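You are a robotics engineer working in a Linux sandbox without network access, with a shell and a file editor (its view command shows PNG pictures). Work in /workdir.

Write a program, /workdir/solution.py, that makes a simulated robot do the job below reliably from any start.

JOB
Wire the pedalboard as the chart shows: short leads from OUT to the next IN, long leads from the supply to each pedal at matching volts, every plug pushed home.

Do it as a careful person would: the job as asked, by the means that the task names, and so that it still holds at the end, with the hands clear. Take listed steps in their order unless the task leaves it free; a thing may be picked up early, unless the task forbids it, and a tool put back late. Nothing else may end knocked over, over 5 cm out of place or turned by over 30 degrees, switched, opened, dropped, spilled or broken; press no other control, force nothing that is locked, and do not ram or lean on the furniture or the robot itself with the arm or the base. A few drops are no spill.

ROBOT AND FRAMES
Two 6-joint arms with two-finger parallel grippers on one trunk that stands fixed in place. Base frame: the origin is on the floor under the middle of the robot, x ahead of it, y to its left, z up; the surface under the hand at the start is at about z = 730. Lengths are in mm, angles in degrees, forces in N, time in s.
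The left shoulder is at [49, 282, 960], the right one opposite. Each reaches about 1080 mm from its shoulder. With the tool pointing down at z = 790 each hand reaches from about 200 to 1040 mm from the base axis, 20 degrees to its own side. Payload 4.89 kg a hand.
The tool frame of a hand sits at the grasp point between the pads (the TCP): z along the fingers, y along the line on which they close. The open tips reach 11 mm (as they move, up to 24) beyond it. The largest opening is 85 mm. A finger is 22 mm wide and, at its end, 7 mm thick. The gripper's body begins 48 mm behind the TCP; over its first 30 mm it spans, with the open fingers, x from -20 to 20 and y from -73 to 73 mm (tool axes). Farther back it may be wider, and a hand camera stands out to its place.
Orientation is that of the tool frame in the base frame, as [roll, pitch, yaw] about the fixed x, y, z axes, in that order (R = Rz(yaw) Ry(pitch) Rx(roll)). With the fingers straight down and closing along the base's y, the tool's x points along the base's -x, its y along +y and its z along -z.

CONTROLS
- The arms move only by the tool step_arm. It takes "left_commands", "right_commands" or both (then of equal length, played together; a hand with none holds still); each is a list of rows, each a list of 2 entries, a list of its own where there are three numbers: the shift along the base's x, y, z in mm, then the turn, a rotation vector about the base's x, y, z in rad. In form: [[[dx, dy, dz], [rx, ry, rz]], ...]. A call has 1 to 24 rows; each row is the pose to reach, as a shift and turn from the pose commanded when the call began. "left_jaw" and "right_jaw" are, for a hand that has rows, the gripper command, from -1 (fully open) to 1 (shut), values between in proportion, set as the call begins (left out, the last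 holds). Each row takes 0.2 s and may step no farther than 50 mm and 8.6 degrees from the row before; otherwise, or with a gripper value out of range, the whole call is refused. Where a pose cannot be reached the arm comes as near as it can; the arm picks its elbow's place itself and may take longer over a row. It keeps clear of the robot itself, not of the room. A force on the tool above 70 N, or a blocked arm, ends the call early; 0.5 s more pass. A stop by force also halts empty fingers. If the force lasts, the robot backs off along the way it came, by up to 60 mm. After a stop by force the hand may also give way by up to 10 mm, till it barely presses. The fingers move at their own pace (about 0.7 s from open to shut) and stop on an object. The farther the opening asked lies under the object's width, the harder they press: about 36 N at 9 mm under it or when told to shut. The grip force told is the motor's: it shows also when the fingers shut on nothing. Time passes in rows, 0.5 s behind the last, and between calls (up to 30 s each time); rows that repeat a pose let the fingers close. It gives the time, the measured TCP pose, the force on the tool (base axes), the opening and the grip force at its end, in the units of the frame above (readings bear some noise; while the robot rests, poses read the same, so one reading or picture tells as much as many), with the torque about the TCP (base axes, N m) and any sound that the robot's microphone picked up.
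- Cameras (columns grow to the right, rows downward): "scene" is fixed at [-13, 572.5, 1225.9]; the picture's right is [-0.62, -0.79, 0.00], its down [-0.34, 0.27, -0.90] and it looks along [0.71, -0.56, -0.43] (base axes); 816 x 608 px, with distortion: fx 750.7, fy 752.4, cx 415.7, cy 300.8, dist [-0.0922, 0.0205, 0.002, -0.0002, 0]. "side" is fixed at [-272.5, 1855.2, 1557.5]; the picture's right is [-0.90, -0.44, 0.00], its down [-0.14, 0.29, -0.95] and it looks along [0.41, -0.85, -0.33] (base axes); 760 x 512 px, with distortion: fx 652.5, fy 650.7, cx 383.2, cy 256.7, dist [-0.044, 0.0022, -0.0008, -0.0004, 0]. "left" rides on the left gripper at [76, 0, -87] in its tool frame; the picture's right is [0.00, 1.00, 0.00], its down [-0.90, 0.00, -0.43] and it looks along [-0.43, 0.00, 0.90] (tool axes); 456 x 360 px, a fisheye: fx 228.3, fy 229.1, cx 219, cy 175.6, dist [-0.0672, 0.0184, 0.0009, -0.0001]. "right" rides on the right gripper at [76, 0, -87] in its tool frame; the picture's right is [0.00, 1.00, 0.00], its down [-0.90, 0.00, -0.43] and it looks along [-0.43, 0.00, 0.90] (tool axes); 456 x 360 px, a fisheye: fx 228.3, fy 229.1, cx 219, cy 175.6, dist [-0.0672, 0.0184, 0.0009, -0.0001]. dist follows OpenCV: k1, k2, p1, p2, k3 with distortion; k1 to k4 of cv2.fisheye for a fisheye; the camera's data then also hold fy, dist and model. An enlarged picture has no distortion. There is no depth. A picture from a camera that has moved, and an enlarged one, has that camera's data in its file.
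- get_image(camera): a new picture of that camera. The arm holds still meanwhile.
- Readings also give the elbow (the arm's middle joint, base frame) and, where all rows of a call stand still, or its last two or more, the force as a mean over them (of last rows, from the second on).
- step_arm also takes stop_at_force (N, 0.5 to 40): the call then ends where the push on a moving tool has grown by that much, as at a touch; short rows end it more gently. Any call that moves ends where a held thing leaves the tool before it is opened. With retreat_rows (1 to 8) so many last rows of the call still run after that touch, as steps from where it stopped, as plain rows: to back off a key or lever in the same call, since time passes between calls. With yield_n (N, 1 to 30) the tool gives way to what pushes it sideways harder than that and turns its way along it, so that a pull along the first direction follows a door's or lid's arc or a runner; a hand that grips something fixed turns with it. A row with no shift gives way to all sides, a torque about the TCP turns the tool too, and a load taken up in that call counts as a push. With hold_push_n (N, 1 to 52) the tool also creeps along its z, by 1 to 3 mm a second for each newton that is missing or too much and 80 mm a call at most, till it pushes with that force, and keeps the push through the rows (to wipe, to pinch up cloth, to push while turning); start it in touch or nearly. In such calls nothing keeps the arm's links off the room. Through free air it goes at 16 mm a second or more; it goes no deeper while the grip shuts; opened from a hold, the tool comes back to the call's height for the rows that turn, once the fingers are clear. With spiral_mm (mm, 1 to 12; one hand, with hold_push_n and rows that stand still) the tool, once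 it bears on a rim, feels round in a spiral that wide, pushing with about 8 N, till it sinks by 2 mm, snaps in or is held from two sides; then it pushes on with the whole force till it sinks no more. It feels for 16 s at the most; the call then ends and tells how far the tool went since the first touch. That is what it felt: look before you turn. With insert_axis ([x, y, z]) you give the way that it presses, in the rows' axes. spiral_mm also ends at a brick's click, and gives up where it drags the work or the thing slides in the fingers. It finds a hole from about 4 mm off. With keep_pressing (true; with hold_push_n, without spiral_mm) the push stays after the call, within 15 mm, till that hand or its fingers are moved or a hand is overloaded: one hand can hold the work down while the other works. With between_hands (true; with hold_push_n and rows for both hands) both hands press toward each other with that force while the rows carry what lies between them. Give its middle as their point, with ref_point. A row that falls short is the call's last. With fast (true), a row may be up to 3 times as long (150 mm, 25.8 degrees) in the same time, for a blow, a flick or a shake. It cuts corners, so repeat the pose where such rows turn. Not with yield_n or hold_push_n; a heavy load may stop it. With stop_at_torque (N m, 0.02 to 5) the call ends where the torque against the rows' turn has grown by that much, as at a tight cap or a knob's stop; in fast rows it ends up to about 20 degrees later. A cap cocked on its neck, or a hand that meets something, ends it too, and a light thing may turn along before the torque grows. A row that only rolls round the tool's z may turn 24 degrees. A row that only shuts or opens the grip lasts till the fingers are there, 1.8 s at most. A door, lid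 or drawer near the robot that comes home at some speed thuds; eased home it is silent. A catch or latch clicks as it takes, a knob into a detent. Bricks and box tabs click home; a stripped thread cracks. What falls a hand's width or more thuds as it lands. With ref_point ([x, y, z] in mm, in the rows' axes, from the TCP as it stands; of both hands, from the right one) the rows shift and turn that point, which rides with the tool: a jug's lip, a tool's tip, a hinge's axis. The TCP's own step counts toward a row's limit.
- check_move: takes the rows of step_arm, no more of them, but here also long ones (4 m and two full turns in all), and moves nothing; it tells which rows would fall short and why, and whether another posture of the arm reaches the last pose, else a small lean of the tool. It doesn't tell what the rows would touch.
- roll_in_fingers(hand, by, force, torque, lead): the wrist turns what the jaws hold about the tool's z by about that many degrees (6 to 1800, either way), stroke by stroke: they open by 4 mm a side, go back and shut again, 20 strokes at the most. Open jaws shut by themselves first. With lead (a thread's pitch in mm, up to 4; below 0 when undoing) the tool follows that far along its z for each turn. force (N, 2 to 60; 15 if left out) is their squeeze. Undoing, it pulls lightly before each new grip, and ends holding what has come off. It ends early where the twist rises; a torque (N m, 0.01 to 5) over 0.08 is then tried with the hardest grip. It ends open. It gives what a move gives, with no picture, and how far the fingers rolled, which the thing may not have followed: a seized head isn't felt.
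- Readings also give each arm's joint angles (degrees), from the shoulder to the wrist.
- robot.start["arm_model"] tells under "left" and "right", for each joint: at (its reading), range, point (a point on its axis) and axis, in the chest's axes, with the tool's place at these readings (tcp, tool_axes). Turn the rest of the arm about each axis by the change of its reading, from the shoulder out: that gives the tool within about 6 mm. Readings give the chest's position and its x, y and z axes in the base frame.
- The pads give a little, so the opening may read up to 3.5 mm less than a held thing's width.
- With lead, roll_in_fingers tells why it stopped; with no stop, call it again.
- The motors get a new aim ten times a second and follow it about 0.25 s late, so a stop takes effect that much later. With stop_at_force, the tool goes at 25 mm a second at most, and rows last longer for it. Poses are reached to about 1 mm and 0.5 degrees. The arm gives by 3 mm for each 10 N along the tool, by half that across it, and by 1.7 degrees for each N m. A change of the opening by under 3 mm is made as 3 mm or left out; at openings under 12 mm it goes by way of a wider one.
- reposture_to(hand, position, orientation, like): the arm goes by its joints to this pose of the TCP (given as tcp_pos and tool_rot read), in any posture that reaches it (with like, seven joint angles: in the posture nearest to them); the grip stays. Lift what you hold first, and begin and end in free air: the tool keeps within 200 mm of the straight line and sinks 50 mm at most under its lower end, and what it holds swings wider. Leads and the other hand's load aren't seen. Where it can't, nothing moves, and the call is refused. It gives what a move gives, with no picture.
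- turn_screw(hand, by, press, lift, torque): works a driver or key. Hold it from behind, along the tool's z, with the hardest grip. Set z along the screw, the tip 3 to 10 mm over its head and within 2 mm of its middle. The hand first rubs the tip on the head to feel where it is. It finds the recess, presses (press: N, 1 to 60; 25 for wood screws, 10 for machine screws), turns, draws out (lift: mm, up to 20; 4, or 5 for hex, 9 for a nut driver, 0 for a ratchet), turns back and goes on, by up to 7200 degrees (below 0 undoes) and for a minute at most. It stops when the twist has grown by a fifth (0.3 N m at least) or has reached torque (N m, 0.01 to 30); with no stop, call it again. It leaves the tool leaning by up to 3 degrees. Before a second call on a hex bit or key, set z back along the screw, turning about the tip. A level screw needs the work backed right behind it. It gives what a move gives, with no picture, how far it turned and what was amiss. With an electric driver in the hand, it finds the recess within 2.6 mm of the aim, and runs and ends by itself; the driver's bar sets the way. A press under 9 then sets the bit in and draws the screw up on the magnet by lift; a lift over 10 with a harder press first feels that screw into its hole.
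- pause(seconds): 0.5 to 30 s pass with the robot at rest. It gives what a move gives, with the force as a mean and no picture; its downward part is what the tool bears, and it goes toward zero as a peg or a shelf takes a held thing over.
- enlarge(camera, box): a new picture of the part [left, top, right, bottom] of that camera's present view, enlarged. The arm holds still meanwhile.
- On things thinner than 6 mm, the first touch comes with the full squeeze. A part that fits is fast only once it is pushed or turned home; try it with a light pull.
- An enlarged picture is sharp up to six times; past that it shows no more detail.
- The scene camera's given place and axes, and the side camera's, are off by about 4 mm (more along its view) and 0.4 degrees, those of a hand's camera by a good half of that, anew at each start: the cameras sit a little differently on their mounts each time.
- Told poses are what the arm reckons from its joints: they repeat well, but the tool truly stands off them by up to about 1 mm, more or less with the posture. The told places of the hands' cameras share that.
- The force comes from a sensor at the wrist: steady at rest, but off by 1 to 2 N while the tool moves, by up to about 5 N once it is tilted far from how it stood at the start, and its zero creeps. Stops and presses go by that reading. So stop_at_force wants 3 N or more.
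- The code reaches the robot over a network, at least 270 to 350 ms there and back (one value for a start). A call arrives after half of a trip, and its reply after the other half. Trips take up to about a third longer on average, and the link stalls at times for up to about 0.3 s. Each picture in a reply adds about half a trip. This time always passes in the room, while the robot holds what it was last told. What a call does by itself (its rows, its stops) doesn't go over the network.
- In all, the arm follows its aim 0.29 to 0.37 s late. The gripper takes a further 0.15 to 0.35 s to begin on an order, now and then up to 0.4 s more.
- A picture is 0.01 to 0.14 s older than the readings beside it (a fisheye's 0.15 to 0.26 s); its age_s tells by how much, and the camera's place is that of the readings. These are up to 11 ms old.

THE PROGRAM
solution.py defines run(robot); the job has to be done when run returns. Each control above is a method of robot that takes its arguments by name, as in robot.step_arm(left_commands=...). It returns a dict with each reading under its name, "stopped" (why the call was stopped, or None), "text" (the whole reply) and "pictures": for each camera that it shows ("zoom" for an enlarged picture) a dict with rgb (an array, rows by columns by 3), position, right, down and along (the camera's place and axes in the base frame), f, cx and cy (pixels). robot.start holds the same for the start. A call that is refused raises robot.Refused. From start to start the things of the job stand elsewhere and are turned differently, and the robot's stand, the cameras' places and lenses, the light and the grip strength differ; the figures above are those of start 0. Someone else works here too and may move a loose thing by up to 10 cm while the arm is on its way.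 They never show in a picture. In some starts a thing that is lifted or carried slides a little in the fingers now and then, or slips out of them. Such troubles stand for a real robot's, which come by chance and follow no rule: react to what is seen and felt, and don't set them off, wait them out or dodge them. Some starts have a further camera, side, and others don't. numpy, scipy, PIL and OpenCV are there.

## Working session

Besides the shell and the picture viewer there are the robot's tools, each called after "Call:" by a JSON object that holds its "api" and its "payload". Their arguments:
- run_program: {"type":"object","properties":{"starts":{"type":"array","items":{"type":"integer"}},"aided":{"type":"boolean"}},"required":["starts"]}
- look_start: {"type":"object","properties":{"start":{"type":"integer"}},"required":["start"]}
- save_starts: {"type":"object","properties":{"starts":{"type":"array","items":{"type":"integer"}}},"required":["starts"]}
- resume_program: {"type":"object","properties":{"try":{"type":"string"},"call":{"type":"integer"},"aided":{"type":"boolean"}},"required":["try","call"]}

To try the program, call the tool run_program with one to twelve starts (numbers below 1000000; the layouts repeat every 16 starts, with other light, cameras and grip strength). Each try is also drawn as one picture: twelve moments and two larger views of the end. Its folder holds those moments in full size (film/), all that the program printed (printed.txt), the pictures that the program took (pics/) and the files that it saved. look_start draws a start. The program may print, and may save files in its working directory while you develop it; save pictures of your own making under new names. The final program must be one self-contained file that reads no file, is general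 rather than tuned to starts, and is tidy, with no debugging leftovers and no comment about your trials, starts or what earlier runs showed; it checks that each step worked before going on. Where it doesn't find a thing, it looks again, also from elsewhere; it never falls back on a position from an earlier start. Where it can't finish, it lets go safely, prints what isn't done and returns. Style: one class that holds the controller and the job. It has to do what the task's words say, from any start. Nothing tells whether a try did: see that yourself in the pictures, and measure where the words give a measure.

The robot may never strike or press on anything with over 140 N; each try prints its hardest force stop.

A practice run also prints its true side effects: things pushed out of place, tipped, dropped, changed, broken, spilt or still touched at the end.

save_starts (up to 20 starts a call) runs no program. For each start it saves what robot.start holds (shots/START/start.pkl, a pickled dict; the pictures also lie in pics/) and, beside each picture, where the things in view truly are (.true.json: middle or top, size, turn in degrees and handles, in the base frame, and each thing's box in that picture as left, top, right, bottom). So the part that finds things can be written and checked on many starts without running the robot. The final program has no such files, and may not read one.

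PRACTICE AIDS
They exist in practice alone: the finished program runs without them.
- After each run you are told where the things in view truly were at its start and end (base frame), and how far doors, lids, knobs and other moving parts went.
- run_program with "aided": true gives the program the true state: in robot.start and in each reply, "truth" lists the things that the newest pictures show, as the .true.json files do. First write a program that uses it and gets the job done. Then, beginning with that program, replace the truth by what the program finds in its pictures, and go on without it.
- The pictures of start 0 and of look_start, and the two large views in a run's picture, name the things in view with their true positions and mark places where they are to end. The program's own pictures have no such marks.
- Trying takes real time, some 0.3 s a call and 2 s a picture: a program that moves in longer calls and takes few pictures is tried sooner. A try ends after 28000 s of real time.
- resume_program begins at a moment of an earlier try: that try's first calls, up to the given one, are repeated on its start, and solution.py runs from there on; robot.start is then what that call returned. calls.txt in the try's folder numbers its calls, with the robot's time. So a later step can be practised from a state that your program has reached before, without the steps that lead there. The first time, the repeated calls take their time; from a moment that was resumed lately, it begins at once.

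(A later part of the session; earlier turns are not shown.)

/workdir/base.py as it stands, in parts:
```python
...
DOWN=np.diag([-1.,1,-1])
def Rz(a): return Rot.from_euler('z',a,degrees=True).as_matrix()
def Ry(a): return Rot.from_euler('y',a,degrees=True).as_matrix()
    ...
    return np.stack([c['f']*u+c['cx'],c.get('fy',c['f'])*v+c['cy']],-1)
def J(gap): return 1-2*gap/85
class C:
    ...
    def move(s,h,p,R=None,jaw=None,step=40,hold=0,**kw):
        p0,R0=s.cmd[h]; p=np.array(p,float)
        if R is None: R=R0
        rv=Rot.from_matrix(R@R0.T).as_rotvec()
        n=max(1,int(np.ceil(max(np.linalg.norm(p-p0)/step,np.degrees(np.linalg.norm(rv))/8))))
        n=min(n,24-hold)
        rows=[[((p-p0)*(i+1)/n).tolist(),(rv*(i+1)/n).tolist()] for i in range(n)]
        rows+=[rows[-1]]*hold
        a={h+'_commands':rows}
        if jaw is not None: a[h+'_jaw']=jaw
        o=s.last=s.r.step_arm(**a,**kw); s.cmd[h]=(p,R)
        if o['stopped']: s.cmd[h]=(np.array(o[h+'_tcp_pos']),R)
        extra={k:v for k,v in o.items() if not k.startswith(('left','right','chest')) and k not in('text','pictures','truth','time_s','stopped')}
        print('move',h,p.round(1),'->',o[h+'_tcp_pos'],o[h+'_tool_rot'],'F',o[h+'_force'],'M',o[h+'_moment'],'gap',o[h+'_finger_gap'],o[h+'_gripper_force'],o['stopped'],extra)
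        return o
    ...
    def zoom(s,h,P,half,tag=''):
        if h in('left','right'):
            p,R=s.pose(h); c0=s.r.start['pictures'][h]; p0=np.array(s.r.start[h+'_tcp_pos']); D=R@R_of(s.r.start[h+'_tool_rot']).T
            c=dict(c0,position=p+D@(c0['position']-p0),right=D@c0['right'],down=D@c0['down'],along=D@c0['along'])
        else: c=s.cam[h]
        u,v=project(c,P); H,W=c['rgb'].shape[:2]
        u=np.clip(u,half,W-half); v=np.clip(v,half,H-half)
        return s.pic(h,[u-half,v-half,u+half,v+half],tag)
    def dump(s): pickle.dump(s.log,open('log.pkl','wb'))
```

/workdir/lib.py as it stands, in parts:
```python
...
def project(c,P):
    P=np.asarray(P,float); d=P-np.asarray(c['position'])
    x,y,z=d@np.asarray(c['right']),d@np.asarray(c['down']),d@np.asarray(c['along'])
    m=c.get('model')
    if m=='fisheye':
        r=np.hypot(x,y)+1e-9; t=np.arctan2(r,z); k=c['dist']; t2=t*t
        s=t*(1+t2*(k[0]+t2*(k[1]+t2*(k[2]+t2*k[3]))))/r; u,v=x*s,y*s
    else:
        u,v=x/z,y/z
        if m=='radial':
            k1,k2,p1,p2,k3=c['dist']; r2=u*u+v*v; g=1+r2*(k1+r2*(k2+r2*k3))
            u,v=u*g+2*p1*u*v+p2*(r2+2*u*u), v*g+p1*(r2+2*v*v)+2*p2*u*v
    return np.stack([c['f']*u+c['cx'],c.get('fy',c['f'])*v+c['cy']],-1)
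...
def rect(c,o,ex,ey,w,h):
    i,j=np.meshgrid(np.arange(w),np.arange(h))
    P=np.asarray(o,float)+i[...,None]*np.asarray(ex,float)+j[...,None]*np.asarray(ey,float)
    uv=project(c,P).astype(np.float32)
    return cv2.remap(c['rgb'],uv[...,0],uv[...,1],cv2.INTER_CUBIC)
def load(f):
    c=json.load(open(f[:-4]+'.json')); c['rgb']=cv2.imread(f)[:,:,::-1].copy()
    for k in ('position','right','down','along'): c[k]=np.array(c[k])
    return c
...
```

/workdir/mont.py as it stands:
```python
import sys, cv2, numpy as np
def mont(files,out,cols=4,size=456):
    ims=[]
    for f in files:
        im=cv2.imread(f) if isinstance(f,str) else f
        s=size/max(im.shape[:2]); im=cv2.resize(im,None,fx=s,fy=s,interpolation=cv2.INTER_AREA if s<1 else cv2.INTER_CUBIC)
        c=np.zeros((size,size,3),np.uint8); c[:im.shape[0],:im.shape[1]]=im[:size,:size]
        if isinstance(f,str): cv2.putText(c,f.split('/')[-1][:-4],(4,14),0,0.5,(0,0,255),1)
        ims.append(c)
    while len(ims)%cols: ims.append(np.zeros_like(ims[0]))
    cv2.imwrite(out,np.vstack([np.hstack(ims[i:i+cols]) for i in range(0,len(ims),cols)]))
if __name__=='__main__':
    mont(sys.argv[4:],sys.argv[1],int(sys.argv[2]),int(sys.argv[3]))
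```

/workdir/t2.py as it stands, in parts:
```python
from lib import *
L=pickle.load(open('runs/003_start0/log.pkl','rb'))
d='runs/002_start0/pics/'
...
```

View /workdir/v/m.png

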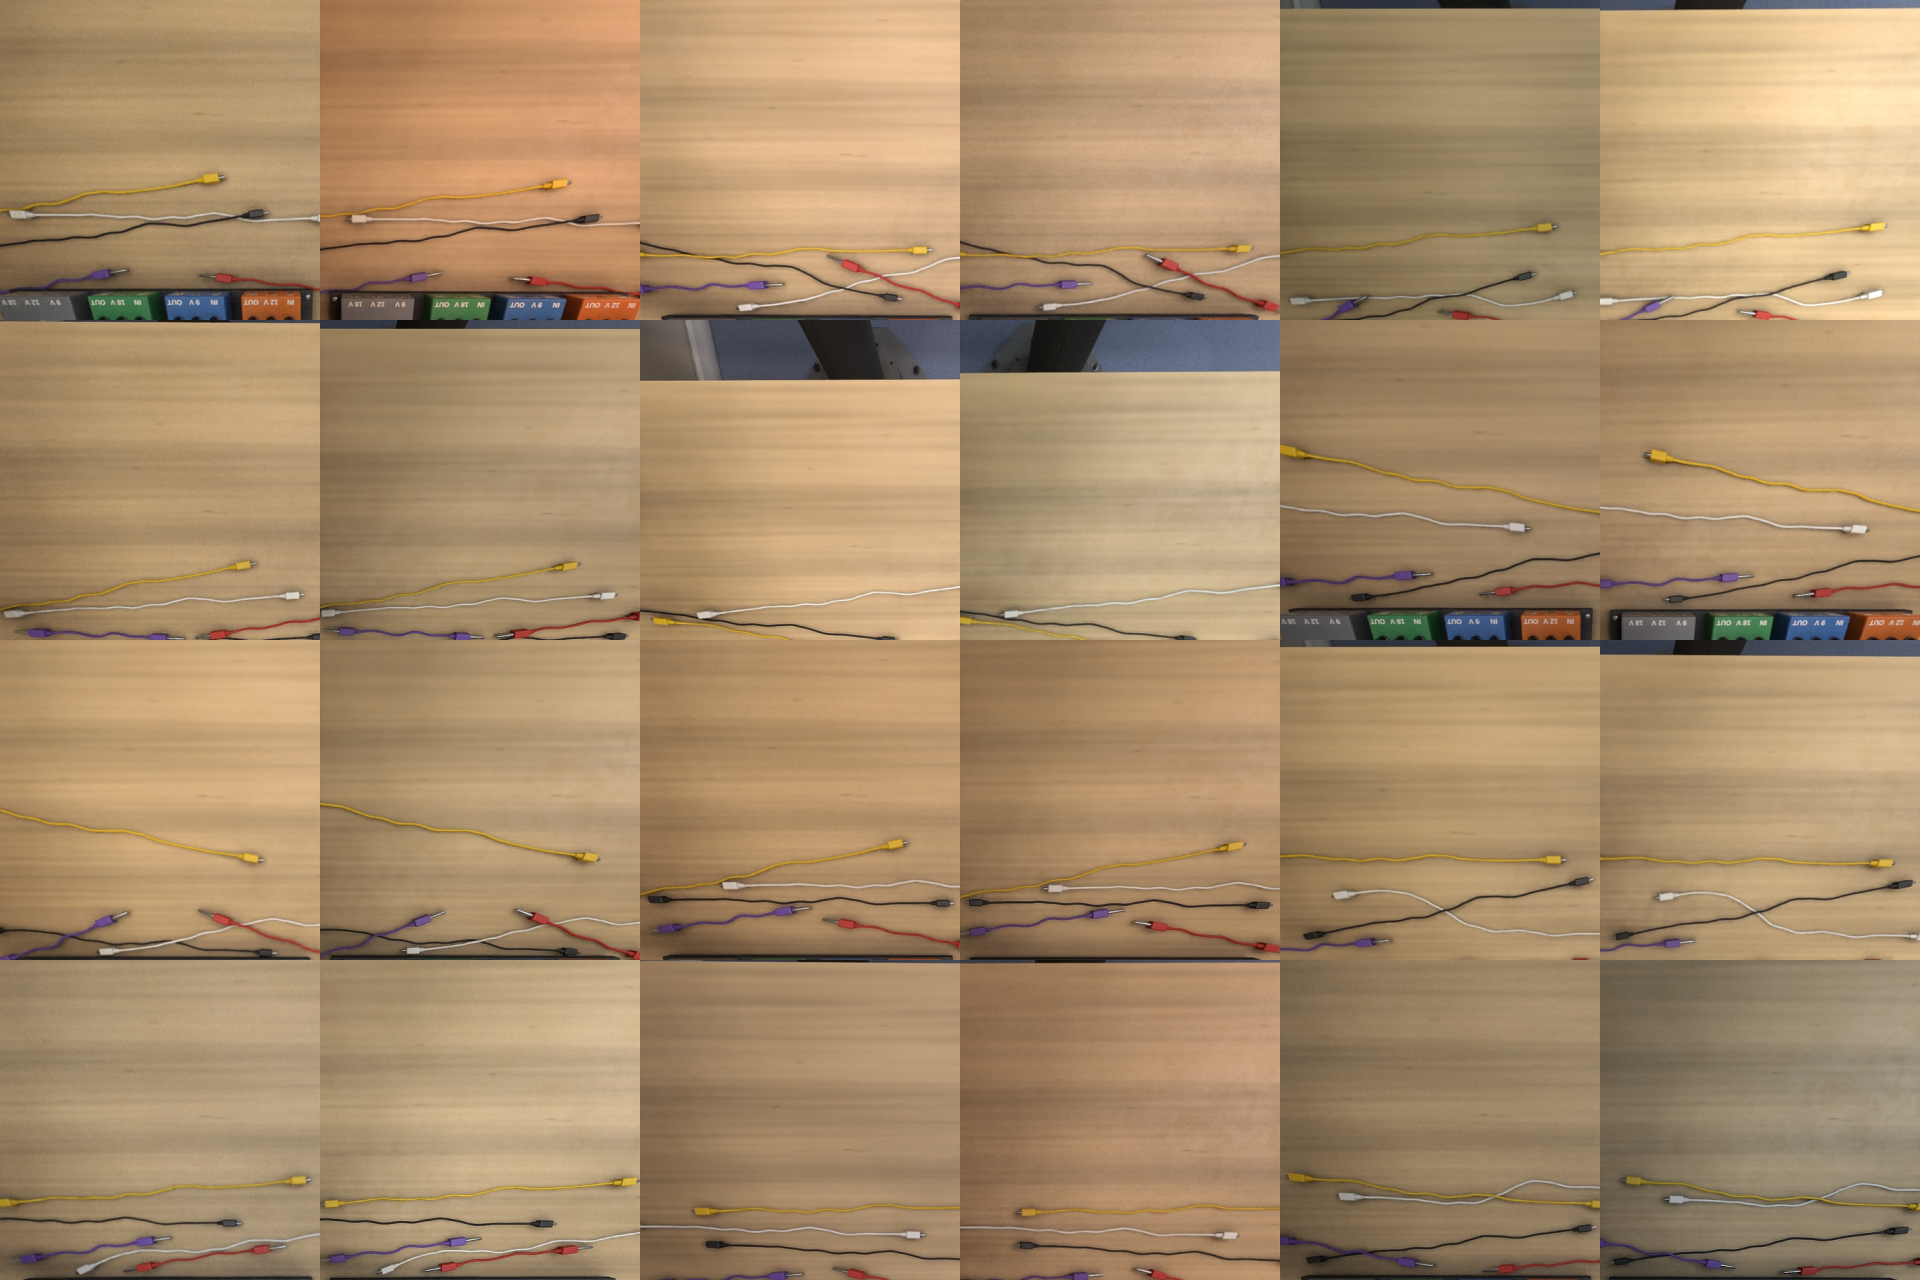

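```bash
cd /workdir && sed -i "s/print('move',h/LOG('move',h/" base.py && sed -i "s/^def J(gap)/def LOG(*a):\n    with open('log.txt','a') as f: print(*a,file=f)\ndef J(gap)/" base.py && cat > exp.py <<'EOF'
def plugs(truth,col):
    lead=[t for t in truth if t['name'].startswith(col) and t['name'].endswith('lead')]
    out=[]
    for t in truth:
        if t['name'].startswith(col) and t['name'].endswith('plug') and lead:
            c=np.array(t['centre']); ends=np.array(lead[0]['corners']); e=ends[np.argmin(np.linalg.norm(ends-c,axis=1))]
            d=c-e; out.append((c,d/np.linalg.norm(d),t))
    return out
def run(robot):
    c=C(robot); h='left'; T=robot.start['truth']
    c.move('right',[480,-250,950],DOWN,jaw=-1)
    c.move(h,[480,200,830],Rz(-90)@DOWN,jaw=J(22),hold=2)
    c.move('right',[480,-40,850],Rz(90)@Ry(-50)@DOWN,hold=2)
    c.zoom('right',[480,200,865],60,'outline y')
    c.move(h,[480,200,830],DOWN,hold=2)
    c.zoom('right',[480,200,865],60,'outline x')
    c.move('right',[480,-400,980],DOWN)
    # power plug into DRIVE's socket
    P,e,t=max(plugs(T,'white'),key=lambda p:p[0][1])
    a=np.degrees(np.arctan2(e[1],e[0])); g=P-4*e; R=Rz(a)@DOWN
    c.move(h,[g[0],g[1],790],R,jaw=J(22),hold=1)
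    c.move(h,[g[0],g[1],755.5],R,hold=1)
    c.move(h,[g[0],g[1],755.5],R,jaw=1,hold=3)
    c.move(h,[g[0],g[1],800],R)
    z=755.5+35
    c.move(h,[724-26-8,211.7,z],DOWN,hold=1)
    S=np.array([724,211.7,771.])
    c.zoom(h,S-[25,0,0],45,'pre')
    for x in np.arange(724-26-1,724-16+10,1.0):
        o=c.move(h,[x,211.7,z],DOWN,hold=2)
        if abs(o['left_force'][0])>30: break
    LOG([(p[0],p[2]) for p in plugs(c.zoom(h,S-[25,0,0],45,'in')['truth'],'white')])
    x=c.cmd[h][0][0]
    for k in range(14):
        o=c.move(h,[x-k-1,211.7,z],DOWN,hold=2)
        if o['left_force'][0]>5: break
    c.move(h,[o['left_tcp_pos'][0],211.7,z],DOWN,jaw=J(20),hold=2)
    c.move(h,c.cmd[h][0]+[0,0,60])
    c.move(h,[780,211.7,880]);     o=c.zoom(h,S-[15,0,0],35,'top'); LOG([(p[0],p[2]) for p in plugs(o['truth'],'white')])
    # patch plug with hold_push
    P,e,t=max(plugs(T,'red'),key=lambda p:p[0][1])
    a=np.degrees(np.arctan2(e[1],e[0])); g=P-12*e; R=Rz(a)@DOWN
    c.move(h,[g[0],g[1],850],R,jaw=J(24),hold=1)
    c.move(h,[g[0],g[1],755.5],R,hold=1)
    c.move(h,[g[0],g[1],755.5],R,jaw=1,hold=3)
    c.move(h,[g[0],g[1],820],R)
    c.move(h,[620,280,820],Rz(45)@DOWN)
    z=755.5+34
    c.move(h,[724-46-8,181.7+3,z+2.5],DOWN,hold=1)
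    o=c.move(h,[724-46+4,181.7+3,z+2.5],DOWN,step=1,stop_at_force=5)
    o=robot.step_arm(left_commands=[[[0,0,0],[0,0,0]]]*5,hold_push_n=28,spiral_mm=5,insert_axis=[1,0,0]); LOG(o['text'])
    o=robot.step_arm(left_commands=[[[0,0,0],[0,0,0]]]*10,hold_push_n=28,insert_axis=[1,0,0]); LOG(o['text'])
    c.last=o; c.cmd[h]=(np.array(o['left_tcp_pos']),DOWN)
    o=c.move(h,c.cmd[h][0],jaw=J(22),hold=2)
    c.move(h,c.cmd[h][0]+[0,0,60])
    c.move(h,[780,190,880]);     o=c.zoom(h,S-[15,20,0],45,'top'); LOG([(p[0],p[2]) for p in plugs(o['truth'],'red')])
    c.dump()
EOF
cat base.py exp.py > solution.py
cat > t4.py <<'EOF'
from lib import *
from scipy.optimize import least_squares
from scipy.spatial.transform import Rotation as Rot
L=pickle.load(open('runs/003_start0/log.pkl','rb'))
SOCK=[(y+d,k) for y in (120,0,-120) for d,k in ((30,'j'),(0,'p'),(-30,'j'))]+[(-255+d,'p') for d in (35,0,-35)]
s=0.2
def templ(k):
    r=np.hypot(*np.mgrid[-35:36,-35:36])*s
    if k=='j': return (r>4.1).astype(np.float32),(r<6.2).astype(np.float32)
    return (np.exp(-((r-3.2)/.4)**2)+1.0*(r>5.8)).astype(np.float32),(r<6.8).astype(np.float32)
obs=[]
for n,l in enumerate(L[:16]):
    c=l['pic']
    for i,(y,k) in enumerate(SOCK):
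        P=np.array([724,93+y,771.]); uv=project(c,P)
        if uv.min()<45 or uv.max()>411: continue
        d=P-c['position']
        if d[0]/np.linalg.norm(d)<0.45: continue
        im=rect(c,P+[0,12,12],[0,-s,0],[0,0,-s],121,121).astype(np.float32).mean(2)
        t,m=templ(k); t=cv2.GaussianBlur(t,(0,0),1)
        sc=cv2.GaussianBlur(cv2.matchTemplate(im,t,cv2.TM_CCOEFF_NORMED,mask=m),(0,0),0.7)
        j,ii=np.unravel_index(sc.argmax(),sc.shape)
        if sc.max()<0.6 or min(j,ii)<1 or max(j,ii)>49: print('low',n,i,sc.max()); continue
        sub=lambda a,b,c_:0.5*(a-c_)/(a-2*b+c_)
        Q=P+[0,-(ii+sub(*sc[j,ii-1:ii+2])-25)*s,-(j+sub(*sc[j-1:j+2,ii])-25)*s]
        obs.append((n,i,project(c,Q),sc.max()))
print(len(obs),np.round([o[3] for o in obs],2))
def cam(c,p):
    A=np.array([c['right'],c['down'],c['along']]); B=Rot.from_rotvec(p[3:6]).as_matrix()@A
    return dict(c,position=c['position']+p[:3]@A,right=B[0],down=B[1],along=B[2])
def fit(obs):
    def res(p):
        r=[]
        for n,i,uv,_ in obs:
            y=SOCK[i][0]+(p[10] if i>8 else 0); P=p[6:9]+y*np.array([-np.sin(p[9]),np.cos(p[9]),0])
            c=cam(L[n]['pic'],p); r+=list((project(c,P)-uv)*np.linalg.norm(P-c['position'])/c['f']/0.3)
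        return np.r_[r,p[:3]/2.5,p[3:6]/0.005,p[10]/3]
    o=least_squares(res,np.r_[np.zeros(6),724,93,771,0,0],x_scale=[1,1,1,.01,.01,.01,1,1,1,.01,1]); p=o.x
    print('mount',p[:3].round(2),np.degrees(p[3:6]).round(2),'board',p[6:9].round(2),np.degrees(p[9]).round(2),p[10].round(2),'rms',(o.fun[:-7].std()*.3).round(3), np.sqrt(np.diag(np.linalg.inv(o.jac.T@o.jac)))[[0,1,2,6,7,8]].round(2))
fit(obs)
for g in range(4): fit([o for o in obs if o[0]//4==g])
EOF
python3 t4.py
```

```text
low 10 7 0.55281454
low 11 7 0.5996717
34 [0.95 0.77 0.96 0.94 0.76 0.97 0.91 0.76 0.93 0.95 0.7  0.97 0.96 0.65
 0.97 0.92 0.7  0.95 0.96 0.6  0.96 0.95 0.97 0.97 0.95 0.95 0.73 0.7
 0.96 0.68 0.68 0.72 0.71 0.71]
mount [ 0.84 -0.69 -1.77] [0.05 0.36 0.26] board [723.03  93.36 771.19] 0.01 1.62 rms 0.464 [0.54 2.06 1.43 0.11 0.22 2.52]
mount [-0.09  0.77  1.1 ] [ 0.14 -0.08  0.1 ] board [723.39  93.93 772.3 ] -0.2 0.0 rms 0.14 [0.93 2.11 1.55 0.97 0.48 2.61]
mount [0.48 0.9  1.22] [0.08 0.08 0.08] board [723.92  94.14 772.1 ] -0.35 0.0 rms 0.067 [0.93 2.11 1.57 0.25 0.48 2.61]
mount [-0.46 -1.72 -2.58] [0.04 0.08 0.42] board [721.34  92.84 770.36] 0.53 0.0 rms 0.536 [0.96 2.09 1.49 0.78 0.48 2.6 ]
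mount [0.27 0.29 0.46] [0.09 0.08 0.07] board [724.54  90.9  771.7 ] -0.15 4.58 rms 0.077 [0.96 2.12 1.6  1.92 0.55 2.61]
```

Call:
{"api": "run_program", "payload": {"starts": [0], "aided": true}}

```text
start 0: the program ran to its end; ended at 112 s after 64 calls; force stops 0; side effects: none; picture: runs/006_start0/film.png
truly, at the start (base frame, mm): red patch lead middle [682.0, 245.0, 736.0]; red patch plug middle [716.0, 358.0, 737.0], turned 162.0 degrees; red patch plug middle [638.0, 135.0, 737.0], turned -20.0 degrees; purple patch lead middle [713.0, -199.0, 733.0]; purple patch plug middle [705.0, -81.0, 737.0], turned 99.0 degrees; purple patch plug middle [725.0, -316.0, 737.0], turned 104.0 degrees; black power lead middle [677.0, 59.0, 732.0]; black power plug middle [666.0, 305.0, 736.0], turned -85.0 degrees; black power plug middle [689.0, -186.0, 736.0], turned -78.0 degrees; white power lead middle [618.0, 39.0, 732.0]; white power plug middle [633.0, 285.0, 736.0], turned 85.0 degrees; white power plug middle [603.0, -206.0, 736.0], turned 78.0 degrees; yellow power lead middle [537.0, 121.0, 732.0]; yellow power plug middle [596.0, 360.0, 736.0], turned 76.0 degrees; yellow power plug middle [479.0, -117.0, 736.0], turned 94.0 degrees
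truly, at the end (base frame, mm): red patch lead middle [623.0, 137.0, 755.0]; red patch plug middle [720.0, 181.0, 771.0], turned 90.0 degrees; red patch plug middle [588.0, 34.0, 738.0], turned 2.0 degrees; purple patch lead middle [713.0, -199.0, 733.0]; purple patch plug middle [705.0, -81.0, 737.0], turned 99.0 degrees; purple patch plug middle [725.0, -316.0, 737.0], turned 104.0 degrees; black power lead middle [677.0, 59.0, 732.0]; black power plug middle [666.0, 305.0, 736.0], turned -85.0 degrees; black power plug middle [689.0, -186.0, 736.0], turned -78.0 degrees; white power lead middle [606.0, 35.0, 743.0]; white power plug middle [711.0, 212.0, 770.0], turned -141.0 degrees; white power plug middle [603.0, -203.0, 736.0], turned 119.0 degrees; yellow power lead middle [537.0, 121.0, 732.0]; yellow power plug middle [596.0, 360.0, 736.0], turned 76.0 degrees; yellow power plug middle [479.0, -117.0, 736.0], turned 94.0 degrees; wiring chart middle [953.0, 14.0, 863.0], turned -89.0 degrees
```

```bash
cd /workdir && grep -v -E "^(right_|chest|left_(joint|elbow|moment|gripper|tool))" runs/006_start0/log.txt | tail -n +11 | cut -c1-330 | sed 's/move left//; s/None {}//'; cat > t5.py <<'EOF'
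from lib import *
from mont import mont
L=pickle.load(open('runs/006_start0/log.pkl','rb'))
def grid(im,step=40):
    im=im.copy()
    for x in range(0,im.shape[1],step): cv2.line(im,(x,0),(x,im.shape[0]),(255,0,0) if x!=im.shape[1]//2 else (0,255,0),1)
    for y in range(0,im.shape[0],step): cv2.line(im,(0,y),(im.shape[1],y),(255,0,0),1)
    return im
ims=[grid(rect(L[i]['pic'],[480-80,200,806+140],[.25,0,0],[0,0,-.25],640,600))[:,:,::-1] for i in (0,1)]+[l['pic']['rgb'][:,:,::-1] for l in L[2:]]
mont(ims,'v/m.png',3,640)
EOF
python3 t5.py
```

```text
 [697.  211.7 790.5] -> [696.6, 211.9, 790.1] [179.9, 0.0, -179.9] F [0.6, -0.3, 0.0] M [0.04, 0.07, 0.01] gap 12.1 35.8 
 [698.  211.7 790.5] -> [698.2, 212.0, 790.4] [179.9, 0.0, -179.9] F [0.3, 0.1, 0.4] M [-0.02, 0.05, 0.02] gap 12.1 36.3 
 [699.  211.7 790.5] -> [698.6, 212.0, 790.7] [179.8, -0.1, -179.8] F [-3.4, 3.0, 2.4] M [0.16, -0.03, 0.11] gap 12.1 35.2 
 [700.  211.7 790.5] -> [699.6, 212.2, 790.6] [179.8, -0.1, -179.8] F [-2.8, 2.5, 0.4] M [0.04, 0.08, 0.06] gap 12.1 36.0 
 [701.  211.7 790.5] -> [700.4, 212.1, 790.6] [179.8, -0.2, -179.8] F [-3.4, 2.8, 0.3] M [-0.01, 0.07, 0.06] gap 12.1 35.2 
 [702.  211.7 790.5] -> [701.0, 212.2, 790.6] [179.8, -0.2, -179.8] F [-3.5, 2.9, 0.0] M [0.01, 0.14, 0.07] gap 12.1 36.1 
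 [703.  211.7 790.5] -> [701.5, 212.2, 790.7] [179.8, -0.3, -179.8] F [-7.2, 2.8, 1.0] M [0.07, 0.11, 0.07] gap 12.1 35.6 
 [704.  211.7 790.5] -> [702.5, 212.3, 790.7] [179.8, -0.2, -179.8] F [-5.9, 3.0, 0.5] M [0.01, 0.06, 0.06] gap 12.1 35.7 
 [705.  211.7 790.5] -> [703.0, 212.4, 790.8] [179.8, -0.3, -179.8] F [-7.7, 3.6, 0.9] M [-0.05, 0.11, 0.07] gap 12.1 35.6 
 [706.  211.7 790.5] -> [703.5, 212.2, 790.7] [179.7, -0.4, -179.7] F [-8.8, 5.1, 2.1] M [-0.05, 0.16, 0.1] gap 12.1 35.5 
 [707.  211.7 790.5] -> [703.9, 212.3, 790.7] [179.8, -0.5, -179.8] F [-10.4, 3.3, 2.3] M [-0.03, 0.16, 0.07] gap 12.1 36.1 
 [708.  211.7 790.5] -> [706.7, 212.2, 790.8] [179.8, -0.3, -179.8] F [-5.9, 3.5, 1.5] M [0.08, 0.09, 0.08] gap 12.1 35.8 
 [709.  211.7 790.5] -> [707.2, 212.2, 790.8] [179.8, -0.3, -179.8] F [-5.7, 2.9, 1.8] M [0.04, 0.12, 0.07] gap 12.1 36.2 None {'heard': 'snap'}
 [710.  211.7 790.5] -> [708.4, 212.3, 790.9] [179.8, -0.3, -179.8] F [-6.3, 2.8, 1.4] M [0.06, 0.18, 0.05] gap 12.1 36.3 
 [711.  211.7 790.5] -> [708.4, 212.3, 791.0] [179.7, -0.4, -179.8] F [-9.6, 4.6, 2.5] M [0.07, 0.22, 0.08] gap 12.1 35.6 
 [712.  211.7 790.5] -> [708.4, 212.3, 791.0] [179.8, -0.5, -179.9] F [-11.4, 3.3, 2.5] M [0.01, 0.24, 0.05] gap 12.1 36.2 
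 [713.  211.7 790.5] -> [708.5, 212.3, 791.0] [179.7, -0.6, -179.8] F [-14.4, 4.7, 3.4] M [0.04, 0.22, 0.06] gap 12.1 35.9 
 [714.  211.7 790.5] -> [708.5, 212.3, 791.1] [179.7, -0.8, -179.8] F [-19.0, 4.6, 4.4] M [0.08, 0.24, 0.08] gap 12.1 36.2 
 [715.  211.7 790.5] -> [708.6, 212.3, 791.1] [179.7, -0.9, -179.8] F [-23.4, 4.6, 5.2] M [0.08, 0.28, 0.08] gap 12.1 36.6 
 [716.  211.7 790.5] -> [708.6, 212.3, 791.1] [179.7, -0.9, -179.8] F [-23.5, 5.0, 5.0] M [0.03, 0.27, 0.08] gap 12.1 35.2 
 [717.  211.7 790.5] -> [708.7, 212.3, 791.1] [179.7, -1.1, -179.9] F [-27.0, 4.3, 6.5] M [0.1, 0.38, 0.08] gap 12.1 36.2 
[(array([712., 212., 771.]), {'name': 'white power plug', 'centre': [712.0, 212.0, 771.0], 'size': [12.0, 12.0, 44.0], 'yaw': -10.0, 'tilt': 89, 'foot_top_z': [765.0, 778.0]}), (array([ 603., -202.,  736.]), {'name': 'white power plug', 'centre': [603.0, -202.0, 736.0], 'size': [12.0, 12.0, 44.0], 'yaw': -6.0, 'tilt': 90, 'foot_
 [716.  211.7 790.5] -> [708.6, 212.3, 791.1] [179.7, -1.0, -179.8] F [-23.8, 4.7, 4.9] M [0.07, 0.27, 0.08] gap 12.1 36.0 
 [715.  211.7 790.5] -> [708.6, 212.3, 791.1] [179.7, -1.0, -179.8] F [-23.4, 5.0, 5.3] M [0.01, 0.31, 0.08] gap 12.1 35.6 
 [714.  211.7 790.5] -> [708.6, 212.3, 791.0] [179.7, -0.8, -179.8] F [-19.5, 4.9, 4.4] M [0.04, 0.21, 0.08] gap 12.1 35.8 
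 [713.  211.7 790.5] -> [708.6, 212.3, 791.0] [179.8, -0.7, -179.9] F [-16.3, 3.2, 3.5] M [0.02, 0.25, 0.04] gap 12.1 35.2 
 [712.  211.7 790.5] -> [708.5, 212.3, 790.9] [179.8, -0.5, -179.9] F [-11.7, 2.7, 2.4] M [0.07, 0.21, 0.04] gap 12.1 35.9 
 [711.  211.7 790.5] -> [708.5, 212.3, 790.9] [179.7, -0.5, -179.8] F [-9.8, 4.5, 2.3] M [0.09, 0.2, 0.06] gap 12.1 36.0 
 [710.  211.7 790.5] -> [708.5, 212.3, 790.8] [179.8, -0.4, -179.9] F [-7.5, 3.2, 1.5] M [0.02, 0.14, 0.04] gap 12.1 36.0 
 [709.  211.7 790.5] -> [708.4, 212.3, 790.8] [179.8, -0.2, -179.9] F [-3.4, 3.4, 1.0] M [-0.02, 0.08, 0.05] gap 12.1 35.6 
 [708.  211.7 790.5] -> [708.3, 212.3, 790.7] [179.8, 0.0, -179.8] F [0.5, 3.3, 0.2] M [0.01, -0.02, 0.05] gap 12.1 35.9 
 [707.  211.7 790.5] -> [708.3, 212.3, 790.7] [179.8, 0.0, -179.8] F [0.5, 3.1, -0.3] M [0.04, -0.01, 0.06] gap 12.1 35.5 
 [706.  211.7 790.5] -> [708.2, 212.3, 790.7] [179.8, 0.3, -179.8] F [4.9, 3.3, -1.4] M [-0.01, -0.07, 0.08] gap 12.1 35.3 
 [705.  211.7 790.5] -> [707.4, 212.6, 790.4] [179.9, 0.3, -179.8] F [6.3, 1.6, -1.4] M [0.01, -0.04, 0.03] gap 12.1 36.0 
 [707.4 211.7 790.5] -> [707.5, 212.2, 790.4] [-179.7, 0.0, -179.8] F [0.6, -0.1, 0.6] M [0.02, 0.08, 0.01] gap 19.9 0.2 
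 [707.4 211.7 850.5] -> [707.9, 212.1, 850.1] [180.0, -0.1, -179.8] F [0.5, 0.2, -0.8] M [-0.03, 0.08, 0.0] gap 19.9 0.0 
 [780.  211.7 880. ] -> [780.1, 211.8, 879.6] [-180.0, -0.3, -179.9] F [0.3, 0.3, 0.1] M [-0.03, 0.05, 0.0] gap 19.9 0.1 
[(array([711., 212., 771.]), {'name': 'white power plug', 'centre': [711.0, 212.0, 771.0], 'size': [12.0, 12.0, 44.0], 'yaw': 155.0, 'tilt': 91, 'foot_top_z': [765.0, 777.0]}), (array([ 603., -202.,  736.]), {'name': 'white power plug', 'centre': [603.0, -202.0, 736.0], 'size': [12.0, 12.0, 44.0], 'yaw': -5.0, 'tilt': 90, 'foot_
 [712.3 346.6 850. ] -> [712.7, 346.5, 849.6] [179.8, -0.1, -107.6] F [0.7, -0.3, 0.3] M [0.04, 0.08, 0.02] gap 24.2 0.0 
 [712.3 346.6 755.5] -> [712.4, 346.6, 755.5] [179.8, -0.1, -107.7] F [0.8, -0.4, 0.6] M [0.06, 0.13, 0.01] gap 24.2 0.0 
 [712.3 346.6 755.5] -> [712.4, 346.6, 755.6] [179.8, -0.1, -107.7] F [0.6, -0.4, 0.4] M [0.07, 0.1, 0.01] gap 14.0 35.8 
 [712.3 346.6 820. ] -> [712.3, 346.7, 819.2] [179.7, -0.1, -107.7] F [0.4, 0.3, -1.1] M [-0.02, 0.07, -0.02] gap 14.0 36.0 
 [620. 280. 820.] -> [619.6, 279.9, 820.1] [-179.8, 0.0, -134.8] F [-0.3, -0.1, -0.3] M [0.05, -0.04, 0.01] gap 14.0 35.9 
 [670.  184.7 792. ] -> [669.9, 184.4, 791.6] [-179.9, 0.0, -179.8] F [-0.5, 0.4, 0.2] M [-0.05, -0.06, 0.0] gap 14.0 35.8 
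 [682.  184.7 792. ] -> [677.9, 185.1, 791.3] [-180.0, -0.3, -179.7] F [-0.5, -0.4, 0.0] M [0.07, -0.07, 0.01] gap 14.0 36.0 stopped in row 12 (left hand): the force on the tool changed by as much as was asked; the commanded pose now lies on the row's line, as far along as the tool got {'stopped in row 12 (left hand)': 
time_s: 104.0
left_tcp_pos: [698.3, 182.1, 790.1]
left_force: [-2.7, -1.7, 0.2]
left_mean force: [-9.78, -0.72, -0.01]
left_finger_gap: 14.0
left joints allow a turn about the tool's z of: [180.0, -160.0]
the left tool went since the first touch: [20.3, -2.8, -1.7]
stopped in row 5 (left hand): it sank and bears again, or is held from two sides; the commanded pose is now the measured one
time_s: 106.9
left_tcp_pos: [709.3, 181.7, 789.7]
left_force: [-27.5, 2.6, 6.0]
left_mean force: [-18.78, 0.96, 3.43]
left_finger_gap: 14.0
left joints allow a turn about the tool's z of: [180.0, -160.0]
heard: snap
 [709.3 181.7 789.7] -> [710.1, 181.5, 789.6] [-179.5, -3.6, 179.8] F [-0.1, -0.4, 0.0] M [0.04, -0.01, 0.0] gap 21.8 0.0 
 [709.3 181.7 849.7] -> [717.7, 181.9, 849.6] [-179.6, -2.8, 179.8] F [0.1, -0.2, 0.0] M [0.06, 0.03, 0.01] gap 21.8 0.0 
 [780. 190. 880.] -> [788.5, 190.0, 881.0] [-179.3, -2.7, 179.7] F [-0.6, 0.0, 0.4] M [-0.01, -0.07, 0.0] gap 21.8 0.1 
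[(array([720., 181., 771.]), {'name': 'red patch plug', 'centre': [720.0, 181.0, 771.0], 'size': [14.0, 14.0, 68.0], 'yaw': 90.0, 'tilt': 89, 'foot_top_z': [764.0, 779.0]}), (array([588.,  34., 738.]), {'name': 'red patch plug', 'centre': [588.0, 34.0, 738.0], 'size': [14.0, 14.0, 68.0], 'yaw': 2.0, 'tilt': 90, 'foot_top_z': [73
```

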